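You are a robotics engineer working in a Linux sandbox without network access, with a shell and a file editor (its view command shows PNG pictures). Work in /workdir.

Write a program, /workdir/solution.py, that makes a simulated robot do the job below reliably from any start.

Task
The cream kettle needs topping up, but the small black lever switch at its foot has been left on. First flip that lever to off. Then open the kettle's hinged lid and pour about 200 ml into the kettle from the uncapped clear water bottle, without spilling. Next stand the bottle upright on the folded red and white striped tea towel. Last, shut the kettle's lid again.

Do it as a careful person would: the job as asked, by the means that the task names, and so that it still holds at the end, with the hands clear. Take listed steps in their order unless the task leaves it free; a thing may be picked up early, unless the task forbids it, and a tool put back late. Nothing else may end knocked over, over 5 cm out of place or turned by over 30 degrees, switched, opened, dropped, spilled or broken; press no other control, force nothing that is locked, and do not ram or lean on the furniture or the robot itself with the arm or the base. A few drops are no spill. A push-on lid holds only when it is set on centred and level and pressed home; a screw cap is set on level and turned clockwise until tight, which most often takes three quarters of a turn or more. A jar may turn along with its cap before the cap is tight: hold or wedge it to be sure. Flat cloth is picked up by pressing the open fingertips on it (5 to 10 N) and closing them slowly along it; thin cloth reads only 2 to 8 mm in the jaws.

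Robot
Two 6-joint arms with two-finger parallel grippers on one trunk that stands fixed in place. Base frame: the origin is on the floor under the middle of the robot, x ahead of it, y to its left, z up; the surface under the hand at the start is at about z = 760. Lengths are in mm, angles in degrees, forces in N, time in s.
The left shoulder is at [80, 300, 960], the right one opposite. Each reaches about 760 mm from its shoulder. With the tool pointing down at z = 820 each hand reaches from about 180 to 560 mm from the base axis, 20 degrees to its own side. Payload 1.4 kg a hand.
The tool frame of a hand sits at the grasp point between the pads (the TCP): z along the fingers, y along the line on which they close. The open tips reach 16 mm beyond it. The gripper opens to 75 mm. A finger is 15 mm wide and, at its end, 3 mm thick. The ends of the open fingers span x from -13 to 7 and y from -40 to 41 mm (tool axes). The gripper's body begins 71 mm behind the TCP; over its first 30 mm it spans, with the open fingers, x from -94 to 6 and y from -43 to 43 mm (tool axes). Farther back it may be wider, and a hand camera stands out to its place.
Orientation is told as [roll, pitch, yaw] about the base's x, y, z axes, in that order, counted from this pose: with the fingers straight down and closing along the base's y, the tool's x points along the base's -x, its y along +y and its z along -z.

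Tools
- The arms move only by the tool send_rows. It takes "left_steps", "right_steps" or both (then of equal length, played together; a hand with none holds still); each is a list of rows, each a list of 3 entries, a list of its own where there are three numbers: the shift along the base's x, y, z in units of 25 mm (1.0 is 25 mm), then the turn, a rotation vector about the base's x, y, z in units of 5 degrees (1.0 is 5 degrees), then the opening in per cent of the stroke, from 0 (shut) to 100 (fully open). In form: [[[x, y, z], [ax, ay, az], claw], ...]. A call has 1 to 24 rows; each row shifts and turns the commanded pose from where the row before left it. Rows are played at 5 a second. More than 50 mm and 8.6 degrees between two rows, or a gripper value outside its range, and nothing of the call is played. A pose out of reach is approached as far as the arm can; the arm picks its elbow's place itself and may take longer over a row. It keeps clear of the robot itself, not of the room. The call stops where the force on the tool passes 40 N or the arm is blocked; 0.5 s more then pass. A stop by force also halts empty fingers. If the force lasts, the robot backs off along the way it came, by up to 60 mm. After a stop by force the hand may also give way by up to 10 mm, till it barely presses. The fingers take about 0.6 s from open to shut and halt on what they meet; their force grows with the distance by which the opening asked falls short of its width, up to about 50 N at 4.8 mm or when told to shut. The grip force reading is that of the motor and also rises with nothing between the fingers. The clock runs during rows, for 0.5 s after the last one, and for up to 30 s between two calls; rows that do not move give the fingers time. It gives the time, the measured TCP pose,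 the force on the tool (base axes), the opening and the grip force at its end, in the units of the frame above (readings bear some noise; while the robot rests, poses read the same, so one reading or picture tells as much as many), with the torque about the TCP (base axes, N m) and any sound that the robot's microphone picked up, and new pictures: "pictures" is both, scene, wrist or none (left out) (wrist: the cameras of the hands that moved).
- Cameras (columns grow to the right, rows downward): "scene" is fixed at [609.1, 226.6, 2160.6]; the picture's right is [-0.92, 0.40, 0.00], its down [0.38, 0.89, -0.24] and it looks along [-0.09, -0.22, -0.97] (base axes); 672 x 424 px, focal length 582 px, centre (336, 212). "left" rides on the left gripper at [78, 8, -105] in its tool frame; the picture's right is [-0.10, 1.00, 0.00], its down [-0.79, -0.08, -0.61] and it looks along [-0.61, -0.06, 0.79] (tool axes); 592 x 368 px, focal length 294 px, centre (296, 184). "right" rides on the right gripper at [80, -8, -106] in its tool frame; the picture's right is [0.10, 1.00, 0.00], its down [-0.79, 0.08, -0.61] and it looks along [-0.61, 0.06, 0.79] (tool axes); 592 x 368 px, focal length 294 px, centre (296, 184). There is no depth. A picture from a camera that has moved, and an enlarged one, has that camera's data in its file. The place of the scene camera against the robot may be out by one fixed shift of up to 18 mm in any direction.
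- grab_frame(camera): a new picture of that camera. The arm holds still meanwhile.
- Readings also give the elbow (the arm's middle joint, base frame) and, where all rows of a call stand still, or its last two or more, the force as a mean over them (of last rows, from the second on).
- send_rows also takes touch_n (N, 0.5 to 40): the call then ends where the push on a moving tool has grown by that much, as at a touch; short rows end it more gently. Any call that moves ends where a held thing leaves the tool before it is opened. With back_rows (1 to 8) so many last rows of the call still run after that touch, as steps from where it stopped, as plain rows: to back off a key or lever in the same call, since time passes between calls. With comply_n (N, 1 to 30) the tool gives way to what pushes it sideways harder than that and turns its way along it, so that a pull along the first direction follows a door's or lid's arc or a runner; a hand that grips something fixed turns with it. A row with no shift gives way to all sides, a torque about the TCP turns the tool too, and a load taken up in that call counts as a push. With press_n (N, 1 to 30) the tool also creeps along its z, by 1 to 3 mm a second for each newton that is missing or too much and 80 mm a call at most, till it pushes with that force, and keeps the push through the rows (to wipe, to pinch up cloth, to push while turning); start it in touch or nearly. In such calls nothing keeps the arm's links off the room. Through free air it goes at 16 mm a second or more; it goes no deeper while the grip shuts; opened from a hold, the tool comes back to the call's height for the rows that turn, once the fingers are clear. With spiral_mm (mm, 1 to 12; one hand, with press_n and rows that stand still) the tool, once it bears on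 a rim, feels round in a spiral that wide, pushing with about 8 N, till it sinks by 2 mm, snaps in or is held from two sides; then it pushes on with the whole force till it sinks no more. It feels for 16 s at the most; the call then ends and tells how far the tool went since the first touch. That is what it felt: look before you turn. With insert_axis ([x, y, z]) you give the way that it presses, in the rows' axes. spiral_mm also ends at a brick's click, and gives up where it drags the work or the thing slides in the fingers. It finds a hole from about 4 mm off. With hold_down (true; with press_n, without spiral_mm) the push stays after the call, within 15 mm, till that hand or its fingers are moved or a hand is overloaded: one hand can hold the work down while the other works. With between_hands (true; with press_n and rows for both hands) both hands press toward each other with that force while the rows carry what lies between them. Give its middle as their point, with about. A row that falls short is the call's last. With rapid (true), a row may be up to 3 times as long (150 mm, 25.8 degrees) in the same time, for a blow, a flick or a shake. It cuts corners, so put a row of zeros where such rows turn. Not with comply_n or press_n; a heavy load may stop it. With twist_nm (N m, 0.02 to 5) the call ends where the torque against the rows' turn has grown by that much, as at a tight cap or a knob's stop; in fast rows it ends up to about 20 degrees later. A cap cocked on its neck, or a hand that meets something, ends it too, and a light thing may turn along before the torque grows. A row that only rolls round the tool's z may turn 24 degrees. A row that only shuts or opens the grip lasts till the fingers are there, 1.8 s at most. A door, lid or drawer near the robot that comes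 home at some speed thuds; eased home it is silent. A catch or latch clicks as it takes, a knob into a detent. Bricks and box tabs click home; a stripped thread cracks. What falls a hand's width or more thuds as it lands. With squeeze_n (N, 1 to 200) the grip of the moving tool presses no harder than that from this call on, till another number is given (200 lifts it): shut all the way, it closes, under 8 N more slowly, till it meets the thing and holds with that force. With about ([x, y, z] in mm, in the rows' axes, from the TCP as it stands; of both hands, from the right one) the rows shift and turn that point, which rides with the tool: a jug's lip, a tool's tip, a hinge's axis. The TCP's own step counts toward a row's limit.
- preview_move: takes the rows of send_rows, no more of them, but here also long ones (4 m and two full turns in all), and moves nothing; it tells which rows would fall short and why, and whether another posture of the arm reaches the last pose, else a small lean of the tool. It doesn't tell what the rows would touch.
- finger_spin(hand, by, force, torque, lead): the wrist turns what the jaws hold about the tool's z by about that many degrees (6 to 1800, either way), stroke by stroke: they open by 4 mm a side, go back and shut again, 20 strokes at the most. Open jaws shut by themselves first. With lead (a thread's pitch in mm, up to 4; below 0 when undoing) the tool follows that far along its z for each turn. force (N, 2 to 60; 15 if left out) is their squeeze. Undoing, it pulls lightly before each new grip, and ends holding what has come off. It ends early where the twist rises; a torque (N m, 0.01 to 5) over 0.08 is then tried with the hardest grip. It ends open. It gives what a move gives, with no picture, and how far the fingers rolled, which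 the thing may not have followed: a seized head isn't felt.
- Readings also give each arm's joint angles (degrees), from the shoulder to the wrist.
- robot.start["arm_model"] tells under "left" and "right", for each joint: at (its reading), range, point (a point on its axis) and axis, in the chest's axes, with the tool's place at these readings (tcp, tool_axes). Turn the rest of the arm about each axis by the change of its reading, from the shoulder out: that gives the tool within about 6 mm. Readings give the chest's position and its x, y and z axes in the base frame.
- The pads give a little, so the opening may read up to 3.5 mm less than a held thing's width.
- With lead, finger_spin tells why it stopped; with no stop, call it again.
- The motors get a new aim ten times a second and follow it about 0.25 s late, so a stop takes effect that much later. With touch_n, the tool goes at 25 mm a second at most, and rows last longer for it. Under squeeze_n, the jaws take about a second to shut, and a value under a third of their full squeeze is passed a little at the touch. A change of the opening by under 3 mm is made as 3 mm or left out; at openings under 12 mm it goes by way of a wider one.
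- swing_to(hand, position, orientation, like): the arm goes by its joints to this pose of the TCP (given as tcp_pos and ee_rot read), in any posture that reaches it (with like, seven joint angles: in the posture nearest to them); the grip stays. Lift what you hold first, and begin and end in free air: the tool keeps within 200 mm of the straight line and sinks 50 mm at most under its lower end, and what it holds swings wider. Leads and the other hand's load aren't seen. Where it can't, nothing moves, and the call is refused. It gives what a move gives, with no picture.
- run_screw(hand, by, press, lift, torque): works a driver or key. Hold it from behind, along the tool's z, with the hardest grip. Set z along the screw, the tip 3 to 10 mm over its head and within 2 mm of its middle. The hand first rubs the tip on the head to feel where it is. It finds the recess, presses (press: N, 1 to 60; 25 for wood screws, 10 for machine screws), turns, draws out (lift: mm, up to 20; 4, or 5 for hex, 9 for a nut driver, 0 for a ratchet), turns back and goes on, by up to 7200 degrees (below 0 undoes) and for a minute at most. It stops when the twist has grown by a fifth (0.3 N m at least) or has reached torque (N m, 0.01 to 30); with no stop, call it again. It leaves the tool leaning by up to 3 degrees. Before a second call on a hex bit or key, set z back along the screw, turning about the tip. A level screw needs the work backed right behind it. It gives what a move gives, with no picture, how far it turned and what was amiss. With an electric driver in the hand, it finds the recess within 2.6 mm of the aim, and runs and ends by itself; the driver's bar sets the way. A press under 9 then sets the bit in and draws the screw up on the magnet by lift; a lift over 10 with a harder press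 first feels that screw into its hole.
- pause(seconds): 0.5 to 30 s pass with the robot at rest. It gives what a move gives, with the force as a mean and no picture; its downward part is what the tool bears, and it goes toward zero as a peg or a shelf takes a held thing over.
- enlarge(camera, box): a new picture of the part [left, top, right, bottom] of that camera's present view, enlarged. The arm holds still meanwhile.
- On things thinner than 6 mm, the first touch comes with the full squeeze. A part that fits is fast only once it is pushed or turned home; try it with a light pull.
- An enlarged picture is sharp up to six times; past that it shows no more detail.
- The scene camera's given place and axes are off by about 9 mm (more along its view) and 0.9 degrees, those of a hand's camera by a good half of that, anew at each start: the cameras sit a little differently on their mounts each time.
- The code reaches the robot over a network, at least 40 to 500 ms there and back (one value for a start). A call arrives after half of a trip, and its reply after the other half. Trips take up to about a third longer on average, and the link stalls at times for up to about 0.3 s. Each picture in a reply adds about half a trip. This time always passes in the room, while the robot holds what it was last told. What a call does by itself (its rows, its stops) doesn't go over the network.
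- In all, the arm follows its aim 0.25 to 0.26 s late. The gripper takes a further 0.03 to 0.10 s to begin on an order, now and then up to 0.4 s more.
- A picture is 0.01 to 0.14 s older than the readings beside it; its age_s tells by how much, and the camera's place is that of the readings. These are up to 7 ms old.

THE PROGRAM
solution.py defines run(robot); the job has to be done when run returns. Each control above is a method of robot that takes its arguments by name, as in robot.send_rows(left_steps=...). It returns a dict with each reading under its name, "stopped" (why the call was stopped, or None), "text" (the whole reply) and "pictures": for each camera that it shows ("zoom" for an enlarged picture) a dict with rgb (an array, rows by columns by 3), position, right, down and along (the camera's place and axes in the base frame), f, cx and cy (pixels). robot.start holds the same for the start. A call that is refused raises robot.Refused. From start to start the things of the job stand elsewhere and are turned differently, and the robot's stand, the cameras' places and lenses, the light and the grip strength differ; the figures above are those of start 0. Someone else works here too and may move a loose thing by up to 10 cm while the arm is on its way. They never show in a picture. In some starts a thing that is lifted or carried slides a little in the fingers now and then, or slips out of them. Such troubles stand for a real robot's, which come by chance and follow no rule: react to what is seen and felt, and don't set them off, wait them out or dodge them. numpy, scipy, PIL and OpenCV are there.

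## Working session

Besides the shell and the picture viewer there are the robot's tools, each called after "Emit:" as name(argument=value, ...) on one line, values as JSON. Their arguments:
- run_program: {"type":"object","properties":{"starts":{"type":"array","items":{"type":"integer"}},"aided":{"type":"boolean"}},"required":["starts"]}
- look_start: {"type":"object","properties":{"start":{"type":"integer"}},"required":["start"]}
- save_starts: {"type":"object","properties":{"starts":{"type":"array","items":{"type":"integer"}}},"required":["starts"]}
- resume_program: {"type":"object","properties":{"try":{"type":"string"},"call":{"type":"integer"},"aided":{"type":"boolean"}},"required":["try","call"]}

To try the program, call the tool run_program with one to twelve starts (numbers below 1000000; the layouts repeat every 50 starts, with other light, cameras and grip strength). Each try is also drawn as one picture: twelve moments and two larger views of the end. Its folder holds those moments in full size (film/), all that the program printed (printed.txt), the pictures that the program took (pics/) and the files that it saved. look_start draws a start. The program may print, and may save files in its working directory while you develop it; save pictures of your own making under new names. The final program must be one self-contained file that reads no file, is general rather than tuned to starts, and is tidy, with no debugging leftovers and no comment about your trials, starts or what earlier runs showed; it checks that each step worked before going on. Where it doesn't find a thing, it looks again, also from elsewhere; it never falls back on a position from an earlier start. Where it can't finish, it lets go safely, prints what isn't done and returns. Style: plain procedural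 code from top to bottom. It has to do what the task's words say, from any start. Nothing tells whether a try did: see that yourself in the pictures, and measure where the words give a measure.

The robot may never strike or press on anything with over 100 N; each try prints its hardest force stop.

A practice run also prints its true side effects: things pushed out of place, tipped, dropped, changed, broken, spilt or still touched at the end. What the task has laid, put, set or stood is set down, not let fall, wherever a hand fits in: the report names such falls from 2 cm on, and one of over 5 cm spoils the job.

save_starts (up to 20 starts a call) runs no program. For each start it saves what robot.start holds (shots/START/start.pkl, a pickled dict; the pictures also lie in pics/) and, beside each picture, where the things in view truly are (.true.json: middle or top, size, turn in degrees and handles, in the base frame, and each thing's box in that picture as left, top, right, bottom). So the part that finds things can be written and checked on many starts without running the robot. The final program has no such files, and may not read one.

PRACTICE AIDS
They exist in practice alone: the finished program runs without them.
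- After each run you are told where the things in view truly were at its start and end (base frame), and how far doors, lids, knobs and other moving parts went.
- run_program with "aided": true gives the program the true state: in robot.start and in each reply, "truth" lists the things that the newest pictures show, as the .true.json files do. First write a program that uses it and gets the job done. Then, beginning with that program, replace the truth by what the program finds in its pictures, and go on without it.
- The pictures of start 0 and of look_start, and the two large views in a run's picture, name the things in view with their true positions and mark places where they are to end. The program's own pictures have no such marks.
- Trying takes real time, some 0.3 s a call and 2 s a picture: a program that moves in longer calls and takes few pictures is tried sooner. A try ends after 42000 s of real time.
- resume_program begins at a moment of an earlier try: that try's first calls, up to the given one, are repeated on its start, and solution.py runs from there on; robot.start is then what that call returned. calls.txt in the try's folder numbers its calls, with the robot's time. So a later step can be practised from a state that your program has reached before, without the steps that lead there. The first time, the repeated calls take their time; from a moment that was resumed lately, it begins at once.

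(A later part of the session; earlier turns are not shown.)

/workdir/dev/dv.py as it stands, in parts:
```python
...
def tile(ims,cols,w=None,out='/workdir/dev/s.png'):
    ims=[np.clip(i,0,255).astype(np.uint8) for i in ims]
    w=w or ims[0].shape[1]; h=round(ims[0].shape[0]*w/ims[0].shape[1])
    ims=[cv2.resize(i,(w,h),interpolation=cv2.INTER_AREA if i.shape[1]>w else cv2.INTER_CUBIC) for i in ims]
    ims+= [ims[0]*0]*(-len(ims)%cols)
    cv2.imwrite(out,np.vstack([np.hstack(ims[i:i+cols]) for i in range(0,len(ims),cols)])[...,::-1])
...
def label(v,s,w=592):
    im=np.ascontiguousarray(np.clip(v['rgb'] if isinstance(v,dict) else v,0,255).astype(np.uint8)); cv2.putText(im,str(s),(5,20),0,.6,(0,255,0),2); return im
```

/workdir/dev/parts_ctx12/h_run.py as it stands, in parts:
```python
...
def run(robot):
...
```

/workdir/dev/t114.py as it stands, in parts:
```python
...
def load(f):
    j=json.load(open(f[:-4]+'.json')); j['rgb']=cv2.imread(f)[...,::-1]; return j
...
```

Emit:
run_program(starts=[30003,31017,32039,33036,34048,35033])

```text
start 30003: the program ran to its end; ended at 883 s after 313 calls; force stops 0; side effects: none; picture: runs/060_start30003/film.png
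truly, at the start (base frame, mm): kettle switch middle [438.0, 346.0, 789.0], turned to 14.0 degrees (shut 0.0, open 14.0); kettle lid middle [470.0, 450.0, 975.0], turned to -0.0 degrees (shut 0.0, open 82.0); water bottle middle [161.0, 554.0, 866.0], turned 39.0 degrees; kettle middle [489.0, 430.0, 874.0], turned -45.0 degrees; folded tea towel middle [234.0, 209.0, 768.0], turned 51.0 degrees; teaspoon middle [467.0, 297.0, 767.0], turned -33.0 degrees; kettle base middle [467.0, 453.0, 771.0], turned -45.0 degrees; lid middle [460.0, 106.0, 766.0], turned -45.0 degrees; lid middle [530.0, -35.0, 913.0], turned -45.0 degrees; coffee jar middle [530.0, -35.0, 841.0], turned -45.0 degrees; dial middle [587.0, 92.0, 808.0], turned to 0.0 degrees (shut 0.0, open 355.0); kitchen timer middle [587.0, 92.0, 777.0], turned -45.0 degrees; kettle cord middle [581.0, 569.0, 791.0]; sponge middle [707.0, 127.0, 776.0]; spray bottle trigger middle [769.0, 240.0, 985.0], turned to -0.0 degrees (shut 0.0, open 20.0); spray bottle middle [799.0, 219.0, 895.0], turned -35.0 degrees
truly, at the end (base frame, mm): kettle switch middle [443.0, 342.0, 798.0], turned to 0.0 degrees (shut 0.0, open 14.0); kettle lid middle [471.0, 449.0, 975.0], turned to -0.0 degrees (shut 0.0, open 82.0); water bottle middle [230.0, 196.0, 883.0], turned -140.0 degrees; kettle middle [491.0, 429.0, 874.0], turned -43.0 degrees; folded tea towel middle [234.0, 209.0, 768.0], turned 51.0 degrees; teaspoon middle [467.0, 297.0, 767.0], turned -33.0 degrees; lid middle [530.0, -35.0, 913.0], turned -45.0 degrees; kettle base middle [467.0, 453.0, 771.0], turned -45.0 degrees; lid middle [460.0, 106.0, 766.0], turned -45.0 degrees; coffee jar middle [530.0, -35.0, 841.0], turned -45.0 degrees; dial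 middle [587.0, 92.0, 808.0], turned to 0.0 degrees (shut 0.0, open 355.0)
truly, parts that move: kettle switch turns from 0 (shut) to 14 (open) degrees: 14 at the start, -0 to 14 on the way, 0 at the end; kettle lid turns from 0 (shut) to 82 (open) degrees: -0 at the start, -0 to 81.9 on the way, -0 at the end; dial turns from 0 (shut) to 355 (open) degrees: 0 at the start, 0 to 0 on the way, 0 at the end; spray bottle trigger turns from 0 (shut) to 20 (open) degrees: -0 at the start, -0 to -0 on the way, -0 at the end; desk fan speed dial turns from 0 (shut) to 120 (open) degrees: 0 at the start, 0 to 0 on the way, 0 at the end; desk fan vanes turns from 0 (shut) to 180 (open) degrees: 0 at the start, 0 to 0 on the way, 0 at the end; iron heat dial turns from 0 (shut) to 270 (open) degrees: 0 at the start, 0 to 0 on the way, 0 at the end
Done; about 199 ml were poured.

start 31017: the program ran to its end; ended at 797 s after 343 calls; force stops 0; side effects: none; picture: runs/060_start31017/film.png
truly, at the start (base frame, mm): kettle switch middle [615.0, 28.0, 789.0], turned to 14.0 degrees (shut 0.0, open 14.0); kettle lid middle [646.0, 132.0, 975.0], turned to -0.0 degrees (shut 0.0, open 82.0); water bottle middle [284.0, 148.0, 866.0], turned 157.0 degrees; kettle middle [666.0, 112.0, 874.0], turned -45.0 degrees; folded tea towel middle [513.0, -127.0, 768.0], turned -7.0 degrees; creased handkerchief middle [439.0, 435.0, 777.0], its own corners [[241.0, 432.0, 778.0], [426.0, 250.0, 780.0], [618.0, 434.0, 777.0], [432.0, 615.0, 781.0]], 100% lying open; table ironing board middle [435.0, 435.0, 768.0], turned -45.0 degrees; lid middle [636.0, -212.0, 766.0], turned -45.0 degrees; lid middle [707.0, -354.0, 913.0], turned -45.0 degrees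; kettle base middle [643.0, 134.0, 771.0], turned -45.0 degrees; coffee jar middle [707.0, -354.0, 841.0], turned -45.0 degrees; kettle cord middle [758.0, 250.0, 791.0]; dial middle [764.0, -226.0, 808.0], turned to 0.0 degrees (shut 0.0, open 355.0); kitchen timer middle [764.0, -226.0, 777.0], turned -45.0 degrees; grey lead plug middle [215.0, 621.0, 763.0], turned 158.0 degrees; teaspoon middle [643.0, -21.0, 767.0], turned -33.0 degrees
truly, at the end (base frame, mm): kettle switch middle [622.0, 22.0, 798.0], turned to 0.0 degrees (shut 0.0, open 14.0); kettle lid middle [648.0, 130.0, 975.0], turned to -0.0 degrees (shut 0.0, open 82.0); water bottle middle [497.0, -122.0, 883.0], turned -173.0 degrees; kettle middle [668.0, 111.0, 874.0], turned -41.0 degrees; folded tea towel middle [513.0, -127.0, 768.0], turned -7.0 degrees; creased handkerchief middle [439.0, 435.0, 777.0], its own corners [[241.0, 432.0, 778.0], [426.0, 250.0, 780.0], [618.0, 434.0, 777.0], [432.0, 615.0, 781.0]], 100% lying open; table ironing board middle [435.0, 435.0, 768.0], turned -45.0 degrees
truly, parts that move: kettle switch turns from 0 (shut) to 14 (open) degrees: 14 at the start, -0 to 14 on the way, 0 at the end; kettle lid turns from 0 (shut) to 82 (open) degrees: -0 at the start, -0 to 82 on the way, -0 at the end; dial turns from 0 (shut) to 355 (open) degrees: 0 at the start, 0 to 0 on the way, 0 at the end; spray bottle trigger turns from 0 (shut) to 20 (open) degrees: -0 at the start, -0 to -0 on the way, -0 at the end; desk fan speed dial turns from 0 (shut) to 120 (open) degrees: 0 at the start, 0 to 0 on the way, 0 at the end; desk fan vanes turns from 0 (shut) to 180 (open) degrees: 0 at the start, 0 to 0 on the way, 0 at the end
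Done; about 205 ml were poured.

start 32039: the program ran to its end; ended at 818 s after 314 calls; force stops 0; side effects: none; picture: runs/060_start32039/film.png
truly, at the start (base frame, mm): kettle switch middle [554.0, -165.0, 789.0], turned to 14.0 degrees (shut 0.0, open 14.0); kettle lid middle [651.0, -113.0, 975.0], turned to -0.0 degrees (shut 0.0, open 82.0); water bottle middle [387.0, 62.0, 866.0], turned 4.0 degrees; kettle middle [650.0, -141.0, 874.0], turned -90.0 degrees; folded tea towel middle [336.0, -107.0, 768.0], turned 66.0 degrees; lid middle [400.0, -350.0, 766.0], turned -90.0 degrees; dial middle [480.0, -450.0, 808.0], turned to 0.0 degrees (shut 0.0, open 355.0); teaspoon middle [540.0, -220.0, 767.0], turned -78.0 degrees; kitchen timer middle [480.0, -450.0, 777.0], turned -90.0 degrees; lid middle [350.0, -500.0, 913.0], turned -90.0 degrees; coffee jar middle [350.0, -500.0, 841.0], turned -90.0 degrees; sponge middle [590.0, -510.0, 776.0]; kettle base middle [650.0, -110.0, 771.0], turned -90.0 degrees; table ironing board middle [715.0, 250.0, 768.0], turned -90.0 degrees; creased handkerchief middle [718.0, 247.0, 777.0], its own corners [[576.0, 385.0, 778.0], [578.0, 126.0, 780.0], [843.0, 120.0, 777.0], [841.0, 379.0, 781.0]], 100% lying open; mobile phone middle [575.0, 575.0, 765.0], turned 76.0 degrees
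truly, at the end (base frame, mm): kettle switch middle [554.0, -157.0, 798.0], turned to 0.0 degrees (shut 0.0, open 14.0); kettle lid middle [654.0, -111.0, 975.0], turned to -0.0 degrees (shut 0.0, open 82.0); water bottle middle [338.0, -107.0, 883.0], turned 31.0 degrees; kettle middle [652.0, -139.0, 874.0], turned -93.0 degrees; folded tea towel middle [336.0, -107.0, 768.0], turned 66.0 degrees; lid middle [350.0, -500.0, 913.0], turned -90.0 degrees; coffee jar middle [350.0, -500.0, 841.0], turned -90.0 degrees; lid middle [400.0, -350.0, 766.0], turned -90.0 degrees; dial middle [480.0, -450.0, 808.0], turned to 0.0 degrees (shut 0.0, open 355.0); kitchen timer middle [480.0, -450.0, 777.0], turned -90.0 degrees; teaspoon middle [540.0, -220.0, 767.0], turned -78.0 degrees
truly, parts that move: kettle switch turns from 0 (shut) to 14 (open) degrees: 14 at the start, -0 to 14 on the way, 0 at the end; kettle lid turns from 0 (shut) to 82 (open) degrees: -0 at the start, -0 to 82 on the way, -0 at the end; dial turns from 0 (shut) to 355 (open) degrees: 0 at the start, 0 to 0 on the way, 0 at the end; desk fan vanes turns from 0 (shut) to 180 (open) degrees: 0 at the start, 0 to 0 on the way, 0 at the end; spray bottle trigger turns from 0 (shut) to 20 (open) degrees: -0 at the start, -0 to -0 on the way, -0 at the end; desk fan speed dial turns from 0 (shut) to 120 (open) degrees: 0 at the start, 0 to 0 on the way, 0 at the end
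Done; about 199 ml were poured.

start 33036: the program ran to its end; ended at 917 s after 384 calls; force stops 0; side effects: none; picture: runs/060_start33036/film.png
truly, at the start (base frame, mm): kettle switch middle [604.0, -165.0, 789.0], turned to 14.0 degrees (shut 0.0, open 14.0); kettle lid middle [701.0, -113.0, 975.0], turned to -0.0 degrees (shut 0.0, open 82.0); water bottle middle [539.0, 119.0, 866.0], turned -55.0 degrees; kettle middle [700.0, -141.0, 874.0], turned -90.0 degrees; folded tea towel middle [369.0, -169.0, 768.0], turned 6.0 degrees; lid middle [450.0, -350.0, 766.0], turned -90.0 degrees; lid middle [400.0, -500.0, 913.0], turned -90.0 degrees; coffee jar middle [400.0, -500.0, 841.0], turned -90.0 degrees; dial middle [530.0, -450.0, 808.0], turned to 0.0 degrees (shut 0.0, open 355.0); kitchen timer middle [530.0, -450.0, 777.0], turned -90.0 degrees; teaspoon middle [590.0, -220.0, 767.0], turned -78.0 degrees; sponge middle [640.0, -510.0, 776.0]; kettle base middle [700.0, -110.0, 771.0], turned -90.0 degrees; mobile phone middle [625.0, 575.0, 765.0], turned 76.0 degrees; table ironing board middle [765.0, 250.0, 768.0], turned -90.0 degrees; creased handkerchief middle [768.0, 247.0, 777.0], its own corners [[626.0, 385.0, 778.0], [628.0, 126.0, 780.0], [893.0, 120.0, 777.0], [891.0, 379.0, 781.0]], 100% lying open
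truly, at the end (base frame, mm): kettle switch middle [604.0, -163.0, 798.0], turned to 0.0 degrees (shut 0.0, open 14.0); kettle lid middle [703.0, -113.0, 975.0], turned to -0.0 degrees (shut 0.0, open 82.0); water bottle middle [357.0, -179.0, 883.0], turned -30.0 degrees; kettle middle [702.0, -141.0, 874.0], turned -91.0 degrees; folded tea towel middle [369.0, -169.0, 768.0], turned 6.0 degrees; lid middle [400.0, -500.0, 913.0], turned -90.0 degrees; coffee jar middle [400.0, -500.0, 841.0], turned -90.0 degrees; lid middle [450.0, -350.0, 766.0], turned -90.0 degrees; dial middle [530.0, -450.0, 808.0], turned to 0.0 degrees (shut 0.0, open 355.0); kitchen timer middle [530.0, -450.0, 777.0], turned -90.0 degrees; teaspoon middle [590.0, -220.0, 767.0], turned -78.0 degrees
truly, parts that move: kettle switch turns from 0 (shut) to 14 (open) degrees: 14 at the start, -0 to 14 on the way, 0 at the end; kettle lid turns from 0 (shut) to 82 (open) degrees: -0 at the start, -0 to 82 on the way, -0 at the end; dial turns from 0 (shut) to 355 (open) degrees: 0 at the start, 0 to 0 on the way, 0 at the end; spray bottle trigger turns from 0 (shut) to 20 (open) degrees: -0 at the start, -0 to -0 on the way, -0 at the end; desk fan speed dial turns from 0 (shut) to 120 (open) degrees: 0 at the start, 0 to 0 on the way, 0 at the end; desk fan vanes turns from 0 (shut) to 180 (open) degrees: 0 at the start, 0 to 0 on the way, 0 at the end
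Done; about 203 ml were poured.

start 34048: the program ran to its end; ended at 950 s after 402 calls; force stops 0; side effects: none; picture: runs/060_start34048/film.png
truly, at the start (base frame, mm): kettle switch middle [604.0, -115.0, 789.0], turned to 14.0 degrees (shut 0.0, open 14.0); kettle lid middle [701.0, -63.0, 975.0], turned to -0.0 degrees (shut 0.0, open 82.0); water bottle middle [457.0, 166.0, 866.0], turned -131.0 degrees; kettle middle [700.0, -91.0, 874.0], turned -90.0 degrees; folded tea towel middle [396.0, -118.0, 768.0], turned -17.0 degrees; lid middle [450.0, -300.0, 766.0], turned -90.0 degrees; lid middle [400.0, -450.0, 913.0], turned -90.0 degrees; coffee jar middle [400.0, -450.0, 841.0], turned -90.0 degrees; dial middle [530.0, -400.0, 808.0], turned to 0.0 degrees (shut 0.0, open 355.0); kitchen timer middle [530.0, -400.0, 777.0], turned -90.0 degrees; teaspoon middle [590.0, -170.0, 767.0], turned -78.0 degrees; sponge middle [640.0, -460.0, 776.0]; creased handkerchief middle [768.0, 297.0, 777.0], its own corners [[626.0, 435.0, 778.0], [628.0, 176.0, 780.0], [893.0, 170.0, 777.0], [891.0, 429.0, 781.0]], 100% lying open; table ironing board middle [765.0, 300.0, 768.0], turned -90.0 degrees; spray bottle trigger middle [764.0, -424.0, 985.0], turned to -0.0 degrees (shut 0.0, open 20.0); kettle base middle [700.0, -60.0, 771.0], turned -90.0 degrees
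truly, at the end (base frame, mm): kettle switch middle [603.0, -108.0, 798.0], turned to 0.0 degrees (shut 0.0, open 14.0); kettle lid middle [702.0, -60.0, 975.0], turned to -0.0 degrees (shut 0.0, open 82.0); water bottle middle [385.0, -124.0, 883.0], turned -124.0 degrees; kettle middle [700.0, -88.0, 874.0], turned -92.0 degrees; folded tea towel middle [396.0, -118.0, 768.0], turned -17.0 degrees; lid middle [400.0, -450.0, 913.0], turned -90.0 degrees; coffee jar middle [400.0, -450.0, 841.0], turned -90.0 degrees; lid middle [450.0, -300.0, 766.0], turned -90.0 degrees; dial middle [530.0, -400.0, 808.0], turned to 0.0 degrees (shut 0.0, open 355.0); kitchen timer middle [530.0, -400.0, 777.0], turned -90.0 degrees; teaspoon middle [590.0, -170.0, 767.0], turned -78.0 degrees
truly, parts that move: kettle switch turns from 0 (shut) to 14 (open) degrees: 14 at the start, -0 to 14 on the way, 0 at the end; kettle lid turns from 0 (shut) to 82 (open) degrees: -0 at the start, -0 to 82 on the way, -0 at the end; dial turns from 0 (shut) to 355 (open) degrees: 0 at the start, 0 to 0 on the way, 0 at the end; spray bottle trigger turns from 0 (shut) to 20 (open) degrees: -0 at the start, -0 to -0 on the way, -0 at the end; desk fan speed dial turns from 0 (shut) to 120 (open) degrees: 0 at the start, 0 to 0 on the way, 0 at the end; desk fan vanes turns from 0 (shut) to 180 (open) degrees: 0 at the start, 0 to 0 on the way, 0 at the end
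Done; about 213 ml were poured.

start 35033: the program ran to its end; ended at 687 s after 291 calls; force stops 0; side effects: none; picture: runs/060_start35033/film.png
truly, at the start (base frame, mm): kettle switch middle [554.0, -65.0, 789.0], turned to 14.0 degrees (shut 0.0, open 14.0); kettle lid middle [651.0, -13.0, 975.0], turned to -0.0 degrees (shut 0.0, open 82.0); water bottle middle [421.0, 238.0, 866.0], turned 122.0 degrees; kettle middle [650.0, -41.0, 874.0], turned -90.0 degrees; folded tea towel middle [344.0, -10.0, 768.0], turned -155.0 degrees; lid middle [350.0, -400.0, 913.0], turned -90.0 degrees; coffee jar middle [350.0, -400.0, 841.0], turned -90.0 degrees; lid middle [400.0, -250.0, 766.0], turned -90.0 degrees; dial middle [480.0, -350.0, 808.0], turned to 0.0 degrees (shut 0.0, open 355.0); kitchen timer middle [480.0, -350.0, 777.0], turned -90.0 degrees; teaspoon middle [540.0, -120.0, 767.0], turned -78.0 degrees; sponge middle [590.0, -410.0, 776.0]; spray bottle middle [720.0, -410.0, 895.0], turned -80.0 degrees; kettle base middle [650.0, -10.0, 771.0], turned -90.0 degrees; creased handkerchief middle [718.0, 347.0, 777.0], its own corners [[576.0, 485.0, 778.0], [578.0, 226.0, 780.0], [843.0, 220.0, 777.0], [841.0, 479.0, 781.0]], 100% lying open; table ironing board middle [715.0, 350.0, 768.0], turned -90.0 degrees
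truly, at the end (base frame, mm): kettle switch middle [553.0, -59.0, 798.0], turned to 0.0 degrees (shut 0.0, open 14.0); kettle lid middle [651.0, -10.0, 975.0], turned to -0.0 degrees (shut 0.0, open 82.0); water bottle middle [334.0, -2.0, 883.0], turned 92.0 degrees; kettle middle [650.0, -38.0, 874.0], turned -92.0 degrees; folded tea towel middle [344.0, -10.0, 768.0], turned -155.0 degrees; lid middle [350.0, -400.0, 913.0], turned -90.0 degrees; coffee jar middle [350.0, -400.0, 841.0], turned -90.0 degrees; lid middle [400.0, -250.0, 766.0], turned -90.0 degrees; dial middle [480.0, -350.0, 808.0], turned to 0.0 degrees (shut 0.0, open 355.0); kitchen timer middle [480.0, -350.0, 777.0], turned -90.0 degrees; teaspoon middle [540.0, -120.0, 767.0], turned -78.0 degrees; sponge middle [590.0, -410.0, 776.0]
truly, parts that move: kettle switch turns from 0 (shut) to 14 (open) degrees: 14 at the start, -0 to 14 on the way, 0 at the end; kettle lid turns from 0 (shut) to 82 (open) degrees: -0 at the start, -0 to 82 on the way, -0 at the end; dial turns from 0 (shut) to 355 (open) degrees: 0 at the start, 0 to 0 on the way, 0 at the end; spray bottle trigger turns from 0 (shut) to 20 (open) degrees: -0 at the start, -0 to -0 on the way, -0 at the end; desk fan speed dial turns from 0 (shut) to 120 (open) degrees: 0 at the start, 0 to 0 on the way, 0 at the end; desk fan vanes turns from 0 (shut) to 180 (open) degrees: 0 at the start, 0 to 0 on the way, 0 at the end
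Done; about 188 ml were poured.
```

Emit:
run_program(starts=[36032,37044,38045,39007,40012,41024])

```text
start 36032: the program ran to its end; ended at 805 s after 343 calls; force stops 0; side effects: none; picture: runs/061_start36032/film.png
truly, at the start (base frame, mm): kettle switch middle [685.0, -43.0, 789.0], turned to 14.0 degrees (shut 0.0, open 14.0); kettle lid middle [717.0, 62.0, 975.0], turned to -0.0 degrees (shut 0.0, open 82.0); water bottle middle [329.0, 54.0, 866.0], turned -172.0 degrees; kettle middle [736.0, 41.0, 874.0], turned -45.0 degrees; folded tea towel middle [448.0, -115.0, 768.0], turned 129.0 degrees; creased handkerchief middle [510.0, 364.0, 777.0], its own corners [[312.0, 361.0, 778.0], [496.0, 179.0, 780.0], [688.0, 363.0, 777.0], [503.0, 545.0, 781.0]], 100% lying open; table ironing board middle [506.0, 364.0, 768.0], turned -45.0 degrees; mobile phone middle [177.0, 495.0, 765.0], turned 121.0 degrees; lid middle [707.0, -283.0, 766.0], turned -45.0 degrees; iron heat dial middle [583.0, 640.0, 853.0], turned to 0.0 degrees (shut 0.0, open 270.0); iron middle [573.0, 650.0, 850.0], turned -45.0 degrees; lid middle [778.0, -424.0, 913.0], turned -45.0 degrees; coffee jar middle [778.0, -424.0, 841.0], turned -45.0 degrees; grey charging lead middle [350.0, 695.0, 782.0]; teaspoon middle [714.0, -92.0, 767.0], turned -33.0 degrees; silicone iron rest middle [573.0, 651.0, 767.0], turned -45.0 degrees
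truly, at the end (base frame, mm): kettle switch middle [704.0, -48.0, 798.0], turned to 0.0 degrees (shut 0.0, open 14.0); kettle lid middle [722.0, 61.0, 975.0], turned to -0.0 degrees (shut 0.0, open 82.0); water bottle middle [439.0, -109.0, 883.0], turned -140.0 degrees; kettle middle [744.0, 43.0, 874.0], turned -38.0 degrees; folded tea towel middle [448.0, -115.0, 768.0], turned 129.0 degrees; mobile phone middle [177.0, 495.0, 765.0], turned 121.0 degrees; creased handkerchief middle [510.0, 364.0, 777.0], its own corners [[312.0, 361.0, 778.0], [496.0, 179.0, 780.0], [688.0, 363.0, 777.0], [503.0, 545.0, 781.0]], 100% lying open; table ironing board middle [506.0, 364.0, 768.0], turned -45.0 degrees; power bank middle [99.0, 559.0, 771.0], turned 153.0 degrees
truly, parts that move: kettle switch turns from 0 (shut) to 14 (open) degrees: 14 at the start, -0 to 14 on the way, 0 at the end; kettle lid turns from 0 (shut) to 82 (open) degrees: -0 at the start, -0 to 82 on the way, -0 at the end; iron heat dial turns from 0 (shut) to 270 (open) degrees: 0 at the start, 0 to 0 on the way, 0 at the end; dial turns from 0 (shut) to 355 (open) degrees: 0 at the start, 0 to 0 on the way, 0 at the end; spray bottle trigger turns from 0 (shut) to 20 (open) degrees: -0 at the start, -0 to -0 on the way, -0 at the end; desk fan vanes turns from 0 (shut) to 180 (open) degrees: 0 at the start, 0 to 0 on the way, 0 at the end; desk fan speed dial turns from 0 (shut) to 120 (open) degrees: 0 at the start, 0 to 0 on the way, 0 at the end
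Done; about 198 ml were poured.

start 37044: the program ran to its end; ended at 781 s after 343 calls; force stops 0; side effects: none; picture: runs/061_start37044/film.png
truly, at the start (base frame, mm): kettle switch middle [685.0, -43.0, 789.0], turned to 14.0 degrees (shut 0.0, open 14.0); kettle lid middle [717.0, 62.0, 975.0], turned to -0.0 degrees (shut 0.0, open 82.0); water bottle middle [327.0, 53.0, 866.0], turned 3.0 degrees; kettle middle [736.0, 41.0, 874.0], turned -45.0 degrees; folded tea towel middle [479.0, -142.0, 768.0], turned -128.0 degrees; creased handkerchief middle [510.0, 364.0, 777.0], its own corners [[312.0, 361.0, 778.0], [496.0, 179.0, 780.0], [688.0, 363.0, 777.0], [503.0, 545.0, 781.0]], 100% lying open; table ironing board middle [506.0, 364.0, 768.0], turned -45.0 degrees; lid middle [707.0, -283.0, 766.0], turned -45.0 degrees; iron heat dial middle [583.0, 640.0, 853.0], turned to 0.0 degrees (shut 0.0, open 270.0); iron middle [573.0, 650.0, 850.0], turned -45.0 degrees; lid middle [778.0, -424.0, 913.0], turned -45.0 degrees; coffee jar middle [778.0, -424.0, 841.0], turned -45.0 degrees; teaspoon middle [714.0, -92.0, 767.0], turned -33.0 degrees; power bank middle [99.0, 559.0, 771.0], turned 153.0 degrees; silicone iron rest middle [573.0, 651.0, 767.0], turned -45.0 degrees; grey charging lead middle [350.0, 695.0, 782.0]
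truly, at the end (base frame, mm): kettle switch middle [697.0, -45.0, 798.0], turned to 0.0 degrees (shut 0.0, open 14.0); kettle lid middle [722.0, 63.0, 975.0], turned to -0.0 degrees (shut 0.0, open 82.0); water bottle middle [481.0, -146.0, 883.0], turned 32.0 degrees; kettle middle [743.0, 44.0, 874.0], turned -42.0 degrees; folded tea towel middle [479.0, -142.0, 768.0], turned -127.0 degrees; mobile phone middle [177.0, 495.0, 765.0], turned 121.0 degrees; creased handkerchief middle [510.0, 364.0, 777.0], its own corners [[312.0, 361.0, 778.0], [496.0, 179.0, 780.0], [688.0, 363.0, 777.0], [503.0, 545.0, 781.0]], 100% lying open; table ironing board middle [506.0, 364.0, 768.0], turned -45.0 degrees; power bank middle [99.0, 559.0, 771.0], turned 153.0 degrees
truly, parts that move: kettle switch turns from 0 (shut) to 14 (open) degrees: 14 at the start, -0 to 14 on the way, 0 at the end; kettle lid turns from 0 (shut) to 82 (open) degrees: -0 at the start, -0 to 82 on the way, -0 at the end; iron heat dial turns from 0 (shut) to 270 (open) degrees: 0 at the start, 0 to 0 on the way, 0 at the end; dial turns from 0 (shut) to 355 (open) degrees: 0 at the start, 0 to 0 on the way, 0 at the end; spray bottle trigger turns from 0 (shut) to 20 (open) degrees: -0 at the start, -0 to -0 on the way, -0 at the end; desk fan vanes turns from 0 (shut) to 180 (open) degrees: 0 at the start, 0 to 0 on the way, 0 at the end; desk fan speed dial turns from 0 (shut) to 120 (open) degrees: 0 at the start, 0 to 0 on the way, 0 at the end
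Done; about 205 ml were poured.

start 38045: the program ran to its end; ended at 905 s after 359 calls; force stops 0; side effects: none; picture: runs/061_start38045/film.png
truly, at the start (base frame, mm): kettle switch middle [685.0, -43.0, 789.0], turned to 14.0 degrees (shut 0.0, open 14.0); kettle lid middle [717.0, 62.0, 975.0], turned to -0.0 degrees (shut 0.0, open 82.0); water bottle middle [354.0, -28.0, 866.0], turned -179.0 degrees; kettle middle [736.0, 41.0, 874.0], turned -45.0 degrees; folded tea towel middle [493.0, -165.0, 768.0], turned -53.0 degrees; creased handkerchief middle [510.0, 364.0, 777.0], its own corners [[312.0, 361.0, 778.0], [496.0, 179.0, 780.0], [688.0, 363.0, 777.0], [503.0, 545.0, 781.0]], 100% lying open; table ironing board middle [506.0, 364.0, 768.0], turned -45.0 degrees; mobile phone middle [177.0, 495.0, 765.0], turned 121.0 degrees; lid middle [707.0, -283.0, 766.0], turned -45.0 degrees; iron heat dial middle [583.0, 640.0, 853.0], turned to 0.0 degrees (shut 0.0, open 270.0); iron middle [573.0, 650.0, 850.0], turned -45.0 degrees; lid middle [778.0, -424.0, 913.0], turned -45.0 degrees; coffee jar middle [778.0, -424.0, 841.0], turned -45.0 degrees; teaspoon middle [714.0, -92.0, 767.0], turned -33.0 degrees; silicone iron rest middle [573.0, 651.0, 767.0], turned -45.0 degrees; grey charging lead middle [350.0, 695.0, 782.0]
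truly, at the end (base frame, mm): kettle switch middle [699.0, -49.0, 798.0], turned to 0.0 degrees (shut 0.0, open 14.0); kettle lid middle [720.0, 59.0, 975.0], turned to -0.0 degrees (shut 0.0, open 82.0); water bottle middle [487.0, -153.0, 883.0], turned -160.0 degrees; kettle middle [742.0, 41.0, 874.0], turned -39.0 degrees; folded tea towel middle [493.0, -165.0, 768.0], turned -53.0 degrees; creased handkerchief middle [510.0, 364.0, 777.0], its own corners [[312.0, 361.0, 778.0], [496.0, 179.0, 780.0], [688.0, 363.0, 777.0], [503.0, 545.0, 781.0]], 100% lying open; mobile phone middle [177.0, 495.0, 765.0], turned 121.0 degrees; table ironing board middle [506.0, 364.0, 768.0], turned -45.0 degrees; power bank middle [99.0, 559.0, 771.0], turned 153.0 degrees
truly, parts that move: kettle switch turns from 0 (shut) to 14 (open) degrees: 14 at the start, -0 to 14 on the way, 0 at the end; kettle lid turns from 0 (shut) to 82 (open) degrees: -0 at the start, -0 to 82 on the way, -0 at the end; iron heat dial turns from 0 (shut) to 270 (open) degrees: 0 at the start, 0 to 0 on the way, 0 at the end; dial turns from 0 (shut) to 355 (open) degrees: 0 at the start, 0 to 0 on the way, 0 at the end; spray bottle trigger turns from 0 (shut) to 20 (open) degrees: -0 at the start, -0 to -0 on the way, -0 at the end; desk fan vanes turns from 0 (shut) to 180 (open) degrees: 0 at the start, 0 to 0 on the way, 0 at the end; desk fan speed dial turns from 0 (shut) to 120 (open) degrees: 0 at the start, 0 to 0 on the way, 0 at the end
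Done; about 188 ml were poured.

start 39007: the program ran to its end; ended at 728 s after 306 calls; force stops 0; side effects: none; picture: runs/061_start39007/film.png
truly, at the start (base frame, mm): kettle switch middle [604.0, -115.0, 789.0], turned to 14.0 degrees (shut 0.0, open 14.0); kettle lid middle [701.0, -63.0, 975.0], turned to -0.0 degrees (shut 0.0, open 82.0); water bottle middle [422.0, 118.0, 866.0], turned 33.0 degrees; kettle middle [700.0, -91.0, 874.0], turned -90.0 degrees; folded tea towel middle [365.0, -66.0, 768.0], turned 17.0 degrees; lid middle [450.0, -300.0, 766.0], turned -90.0 degrees; lid middle [400.0, -450.0, 913.0], turned -90.0 degrees; coffee jar middle [400.0, -450.0, 841.0], turned -90.0 degrees; dial middle [530.0, -400.0, 808.0], turned to 0.0 degrees (shut 0.0, open 355.0); kitchen timer middle [530.0, -400.0, 777.0], turned -90.0 degrees; teaspoon middle [590.0, -170.0, 767.0], turned -78.0 degrees; sponge middle [640.0, -460.0, 776.0]; creased handkerchief middle [768.0, 297.0, 777.0], its own corners [[626.0, 435.0, 778.0], [628.0, 176.0, 780.0], [893.0, 170.0, 777.0], [891.0, 429.0, 781.0]], 100% lying open; table ironing board middle [765.0, 300.0, 768.0], turned -90.0 degrees; spray bottle trigger middle [764.0, -424.0, 985.0], turned to -0.0 degrees (shut 0.0, open 20.0); kettle base middle [700.0, -60.0, 771.0], turned -90.0 degrees
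truly, at the end (base frame, mm): kettle switch middle [605.0, -114.0, 798.0], turned to 0.0 degrees (shut 0.0, open 14.0); kettle lid middle [702.0, -62.0, 975.0], turned to -0.0 degrees (shut 0.0, open 82.0); water bottle middle [359.0, -73.0, 883.0], turned 53.0 degrees; kettle middle [702.0, -90.0, 874.0], turned -90.0 degrees; folded tea towel middle [365.0, -66.0, 768.0], turned 17.0 degrees; lid middle [400.0, -450.0, 913.0], turned -90.0 degrees; coffee jar middle [400.0, -450.0, 841.0], turned -90.0 degrees; lid middle [450.0, -300.0, 766.0], turned -90.0 degrees; dial middle [530.0, -400.0, 808.0], turned to 0.0 degrees (shut 0.0, open 355.0); kitchen timer middle [530.0, -400.0, 777.0], turned -90.0 degrees
truly, parts that move: kettle switch turns from 0 (shut) to 14 (open) degrees: 14 at the start, -0 to 14 on the way, 0 at the end; kettle lid turns from 0 (shut) to 82 (open) degrees: -0 at the start, -0 to 82 on the way, -0 at the end; dial turns from 0 (shut) to 355 (open) degrees: 0 at the start, 0 to 0 on the way, 0 at the end; spray bottle trigger turns from 0 (shut) to 20 (open) degrees: -0 at the start, -0 to -0 on the way, -0 at the end; desk fan speed dial turns from 0 (shut) to 120 (open) degrees: 0 at the start, 0 to 0 on the way, 0 at the end; desk fan vanes turns from 0 (shut) to 180 (open) degrees: 0 at the start, 0 to 0 on the way, 0 at the end
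Done; about 216 ml were poured.

start 40012: the program ran to its end; ended at 904 s after 378 calls; force stops 0; side effects: none; picture: runs/061_start40012/film.png
truly, at the start (base frame, mm): kettle switch middle [554.0, -65.0, 789.0], turned to 14.0 degrees (shut 0.0, open 14.0); kettle lid middle [651.0, -13.0, 975.0], turned to -0.0 degrees (shut 0.0, open 82.0); water bottle middle [500.0, 289.0, 866.0], turned 24.0 degrees; kettle middle [650.0, -41.0, 874.0], turned -90.0 degrees; folded tea towel middle [371.0, -29.0, 768.0], turned 20.0 degrees; lid middle [350.0, -400.0, 913.0], turned -90.0 degrees; lid middle [400.0, -250.0, 766.0], turned -90.0 degrees; dial middle [480.0, -350.0, 808.0], turned to 0.0 degrees (shut 0.0, open 355.0); coffee jar middle [350.0, -400.0, 841.0], turned -90.0 degrees; kitchen timer middle [480.0, -350.0, 777.0], turned -90.0 degrees; teaspoon middle [540.0, -120.0, 767.0], turned -78.0 degrees; sponge middle [590.0, -410.0, 776.0]; spray bottle trigger middle [714.0, -374.0, 985.0], turned to -0.0 degrees (shut 0.0, open 20.0); spray bottle middle [720.0, -410.0, 895.0], turned -80.0 degrees; kettle base middle [650.0, -10.0, 771.0], turned -90.0 degrees; creased handkerchief middle [718.0, 347.0, 777.0], its own corners [[576.0, 485.0, 778.0], [578.0, 226.0, 780.0], [843.0, 220.0, 777.0], [841.0, 479.0, 781.0]], 100% lying open
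truly, at the end (base frame, mm): kettle switch middle [552.0, -56.0, 798.0], turned to 0.0 degrees (shut 0.0, open 14.0); kettle lid middle [651.0, -9.0, 975.0], turned to -0.0 degrees (shut 0.0, open 82.0); water bottle middle [368.0, -28.0, 883.0], turned -53.0 degrees; kettle middle [650.0, -37.0, 874.0], turned -93.0 degrees; folded tea towel middle [371.0, -29.0, 768.0], turned 20.0 degrees; lid middle [350.0, -400.0, 913.0], turned -90.0 degrees; coffee jar middle [350.0, -400.0, 841.0], turned -90.0 degrees; lid middle [400.0, -250.0, 766.0], turned -90.0 degrees; dial middle [480.0, -350.0, 808.0], turned to 0.0 degrees (shut 0.0, open 355.0); kitchen timer middle [480.0, -350.0, 777.0], turned -90.0 degrees; teaspoon middle [540.0, -120.0, 767.0], turned -78.0 degrees
truly, parts that move: kettle switch turns from 0 (shut) to 14 (open) degrees: 14 at the start, -0 to 14 on the way, 0 at the end; kettle lid turns from 0 (shut) to 82 (open) degrees: -0 at the start, -0 to 82 on the way, -0 at the end; dial turns from 0 (shut) to 355 (open) degrees: 0 at the start, 0 to 0 on the way, 0 at the end; spray bottle trigger turns from 0 (shut) to 20 (open) degrees: -0 at the start, -0 to -0 on the way, -0 at the end; desk fan vanes turns from 0 (shut) to 180 (open) degrees: 0 at the start, 0 to 0 on the way, 0 at the end; desk fan speed dial turns from 0 (shut) to 120 (open) degrees: 0 at the start, 0 to 0 on the way, 0 at the end
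Done; about 193 ml were poured.

start 41024: the program ran to its end; ended at 654 s after 289 calls; force stops 0; side effects: none; picture: runs/061_start41024/film.png
truly, at the start (base frame, mm): kettle switch middle [554.0, -65.0, 789.0], turned to 14.0 degrees (shut 0.0, open 14.0); kettle lid middle [651.0, -13.0, 975.0], turned to -0.0 degrees (shut 0.0, open 82.0); water bottle middle [355.0, 248.0, 866.0], turned 42.0 degrees; kettle middle [650.0, -41.0, 874.0], turned -90.0 degrees; folded tea towel middle [379.0, -12.0, 768.0], turned -65.0 degrees; lid middle [350.0, -400.0, 913.0], turned -90.0 degrees; coffee jar middle [350.0, -400.0, 841.0], turned -90.0 degrees; dial middle [480.0, -350.0, 808.0], turned to 0.0 degrees (shut 0.0, open 355.0); lid middle [400.0, -250.0, 766.0], turned -90.0 degrees; kitchen timer middle [480.0, -350.0, 777.0], turned -90.0 degrees; teaspoon middle [540.0, -120.0, 767.0], turned -78.0 degrees; sponge middle [590.0, -410.0, 776.0]; creased handkerchief middle [718.0, 347.0, 777.0], its own corners [[576.0, 485.0, 778.0], [578.0, 226.0, 780.0], [843.0, 220.0, 777.0], [841.0, 479.0, 781.0]], 100% lying open; spray bottle trigger middle [714.0, -374.0, 985.0], turned to -0.0 degrees (shut 0.0, open 20.0); table ironing board middle [715.0, 350.0, 768.0], turned -90.0 degrees; spray bottle middle [720.0, -410.0, 895.0], turned -80.0 degrees
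truly, at the end (base frame, mm): kettle switch middle [552.0, -61.0, 798.0], turned to 0.0 degrees (shut 0.0, open 14.0); kettle lid middle [650.0, -12.0, 975.0], turned to -0.0 degrees (shut 0.0, open 82.0); water bottle middle [376.0, -17.0, 883.0], turned 46.0 degrees; kettle middle [649.0, -40.0, 874.0], turned -92.0 degrees; folded tea towel middle [379.0, -12.0, 768.0], turned -65.0 degrees; lid middle [350.0, -400.0, 913.0], turned -90.0 degrees; coffee jar middle [350.0, -400.0, 841.0], turned -90.0 degrees; lid middle [400.0, -250.0, 766.0], turned -90.0 degrees; dial middle [480.0, -350.0, 808.0], turned to 0.0 degrees (shut 0.0, open 355.0); kitchen timer middle [480.0, -350.0, 777.0], turned -90.0 degrees; teaspoon middle [540.0, -120.0, 767.0], turned -78.0 degrees
truly, parts that move: kettle switch turns from 0 (shut) to 14 (open) degrees: 14 at the start, -0 to 14 on the way, 0 at the end; kettle lid turns from 0 (shut) to 82 (open) degrees: -0 at the start, -0 to 82 on the way, -0 at the end; dial turns from 0 (shut) to 355 (open) degrees: 0 at the start, 0 to 0 on the way, 0 at the end; spray bottle trigger turns from 0 (shut) to 20 (open) degrees: -0 at the start, -0 to -0 on the way, -0 at the end; desk fan vanes turns from 0 (shut) to 180 (open) degrees: 0 at the start, 0 to 0 on the way, 0 at the end; desk fan speed dial turns from 0 (shut) to 120 (open) degrees: 0 at the start, 0 to 0 on the way, 0 at the end
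Done; about 187 ml were poured.
```

```bash
cd /workdir/dev; export OMP_NUM_THREADS=1; cmp final_v4.py ../solution.py && echo "solution.py = final_v4"; python3 -m py_compile ../solution.py && echo compiles; grep -n -i -E "open\(|pickle|json|truth|imread|imwrite|np\.(load|save)|start [0-9]|trial|debug|TODO|sleep" ../solution.py; echo "--- prints, imports, comments"; grep -n -E "print\(|^import|^from|  # " ../solution.py
cat > t134.py <<'EOF'
# per try: the low, level wrist pictures (approach to / holding of the bottle), in order
import glob,json,os,numpy as np
for d in sorted(glob.glob('/workdir/runs/06[01]_*')):
    s=int(d.split('start')[1])%50; T={}
    for f in glob.glob(f'/workdir/shots/{s}/pics/*.true.json'):
        J=json.load(open(f))
        for t in (J if isinstance(J,list) else J.get('things',J.get('truth'))): T[t['name']]=t
    line=''
    for f in sorted(glob.glob(d+'/pics/*.json')):
        n=os.path.basename(f)[:-5]
        if 'zoom' in n or 'scene' in n or 'true' in n: continue
        j=json.load(open(f)); e=np.array(j['position']); a=np.array(j['along']); h=a[:2]/np.linalg.norm(a[:2])
        for key,tag in(('water bottle','B'),('folded tea towel','T')):
            o=np.array(T[key]['centre'][:2])-e[:2]; r=np.linalg.norm(o)
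            if e[2]<900 and r<230 and o@h/r>.9: line+=f' {int(n[:3])}{n[4]}{tag}{r:.0f}/{e[2]-760:.0f}'
    print(d[-10:],'zooms',len(glob.glob(d+'/pics/*zoom.png')),line)
EOF
python3 t134.py
```

```text
solution.py = final_v4
compiles
1322:def lid_stands_open(job):
1433:        if lid_stands_open(job):
1452:    lid_stands_open(job)
1460:        if not lid_stands_open(job) and job["clicked"]:
--- prints, imports, comments
5:import itertools
6:from contextlib import suppress
8:import cv2
9:import numpy as np
10:from scipy.optimize import least_squares
11:from scipy.sparse.csgraph import dijkstra
12:from scipy.spatial.transform import Rotation
52:GRIPS = ((12, 102, 0), (20, 92, 2), (6, 112, 3), (28, 85, 5))  # pitch, height, cost
53:BOTTLE_SQUEEZES = (11, 17)  # a soft touch, then a hold that does not dent the thin plastic
59:USUAL_MASS = 480.0  # with its water, until it has been weighed
1714:        print("About %.0f ml went into the kettle instead of %.0f." % (job["poured"], WANTED))
1805:            print("The %s hand is not clear: %s." % (arm["hand"], trouble))
1817:            print("Stopped: %s. Not done: %s." % (trouble, "; ".join(name for name, _ in steps[index:])))
1820:    print("Done; about %.0f ml were poured." % job["poured"])
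start30003 zooms 11  189lB201/80 192lB182/72 196lB147/72 202lB116/120 268lT95/123 276lT165/96 293rT225/77 295rT203/60 298rT171/61 304rT145/106 306rT123/102 316rT198/76
start31017 zooms 13  96rT73/139 236lB212/80 239lB188/66 242lB156/67 247lB127/113 312lT143/128 322lT215/98
start32039 zooms 10  104rT122/133 106rT126/136 224rB204/60 228rB181/50 232rB150/52 239rB118/97 303rT127/103 312rT193/82
start33036 zooms 13  298rB195/68 301rB180/55 304rB150/54 311rB118/101 316lB149/138 380rT135/110 388rT209/87
start34048 zooms 16  228rB197/68 231rB178/55 233rB146/56 266rB199/68 271rB179/54 273rB149/56 280rB115/103 282rB106/135 317rB198/70 319rB179/55 322rB148/54 329rB116/103 398rT122/114 407rT188/100
start35033 zooms 10  218lB200/64 222lB178/49 224lB150/49 229lB117/95 277lT131/114 285lT203/88
start36032 zooms 13  246lB200/58 249lB178/50 252lB148/48 257lB117/94 307lT126/106 317lT197/86
start37044 zooms 13  104rT93/130 250lB201/59 252lB183/50 254lB151/51 259lB118/96 303lT114/115 313lT184/92
start38045 zooms 15  269lB192/66 271lB178/56 274lB143/56 279lB114/101 323lT126/125 334lT200/88
start39007 zooms 10  214rB199/69 217rB179/59 221rB148/58 229rB116/106 300rT128/117 310rT199/93
start40012 zooms 14  91rT153/128 101rT72/128 225lB201/78 227lB185/62 229lB150/63 269lB193/78 271lB174/63 273lB140/62 278lB110/108 280lB101/130 319lB192/78 322lB174/62 324lB142/63 329lB112/106 372lT116/125 381lT186/100
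start41024 zooms 10  99rT74/138 104rT71/138 219rB198/65 223rB179/56 226rB150/57 232rB118/104 280rT127/103 289rT199/85
```

View /workdir/runs/061_start36032/film.png

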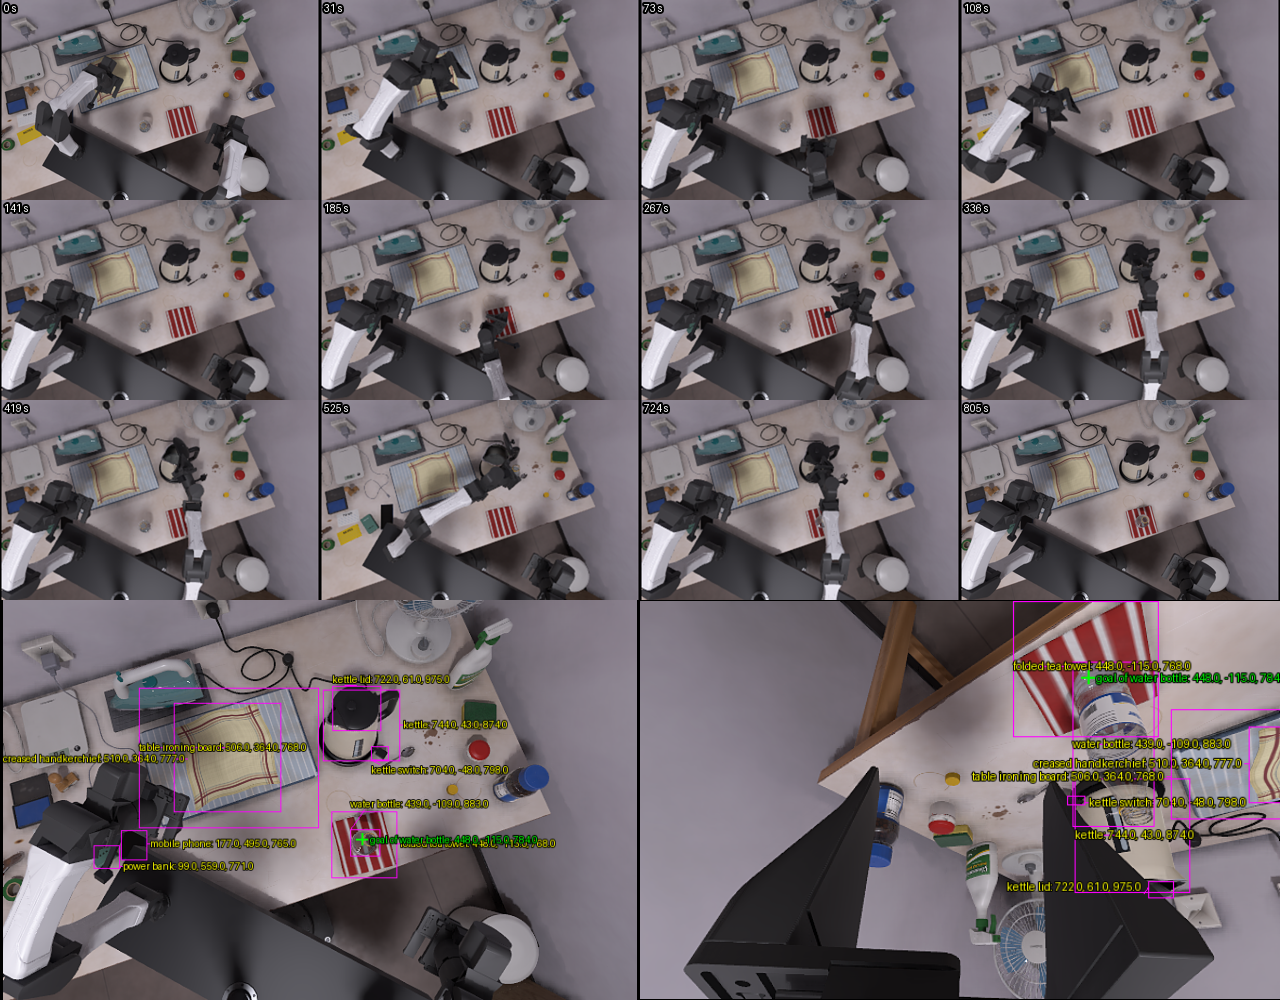

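```bash
cd /workdir/dev; export OMP_NUM_THREADS=1; python3 - <<'EOF'
from t114 import *
ims=[]
for run,ns in(('060_start34048',(233,266,280,282,329)),('061_start40012',(229,269,278,280,329))):
    for n in ns:
        f=glob.glob(f'/workdir/runs/{run}/pics/{n:03d}_*.png')[0]; ims.append(label(load(f)['rgb'],run[-5:]+' '+str(n)))
tile(ims,5,340)
EOF
sed -n '232,242p' ../runs/060_start34048/calls.txt | tr '\n' ';'; echo; sed -n '228,238p' ../runs/061_start40012/calls.txt | tr '\n' ';'; echo; cat ../runs/060_start34048/printed.txt ../runs/061_start40012/printed.txt
```

```text
232 553.2 s send_rows;233 554.3 s send_rows;234 557.0 s send_rows;235 558.5 s send_rows;236 563.7 s send_rows;237 564.8 s send_rows;238 565.0 s grab_frame;239 566.9 s send_rows;240 567.1 s grab_frame;241 569.7 s send_rows;242 571.3 s send_rows;
228 551.9 s send_rows;229 552.3 s grab_frame;230 554.5 s send_rows;231 554.8 s grab_frame;232 556.9 s send_rows;233 559.3 s send_rows;234 560.8 s send_rows;235 565.2 s send_rows;236 565.4 s grab_frame;237 567.3 s send_rows;238 567.5 s grab_frame;
Done; about 213 ml were poured.
Done; about 193 ml were poured.
```

View /workdir/dev/s.png

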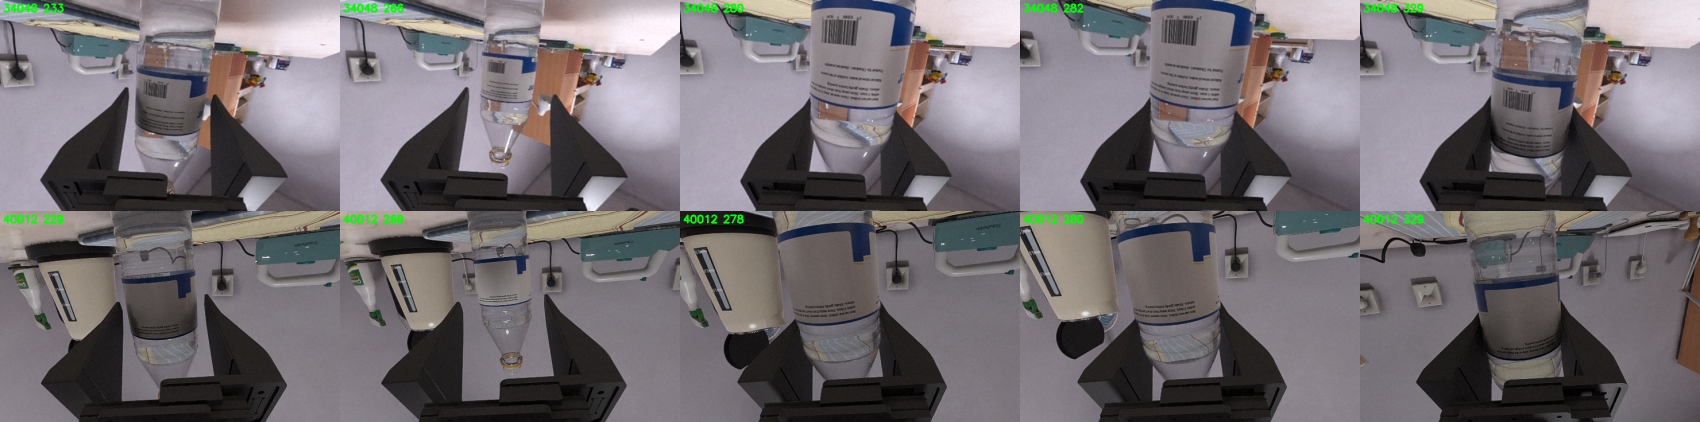

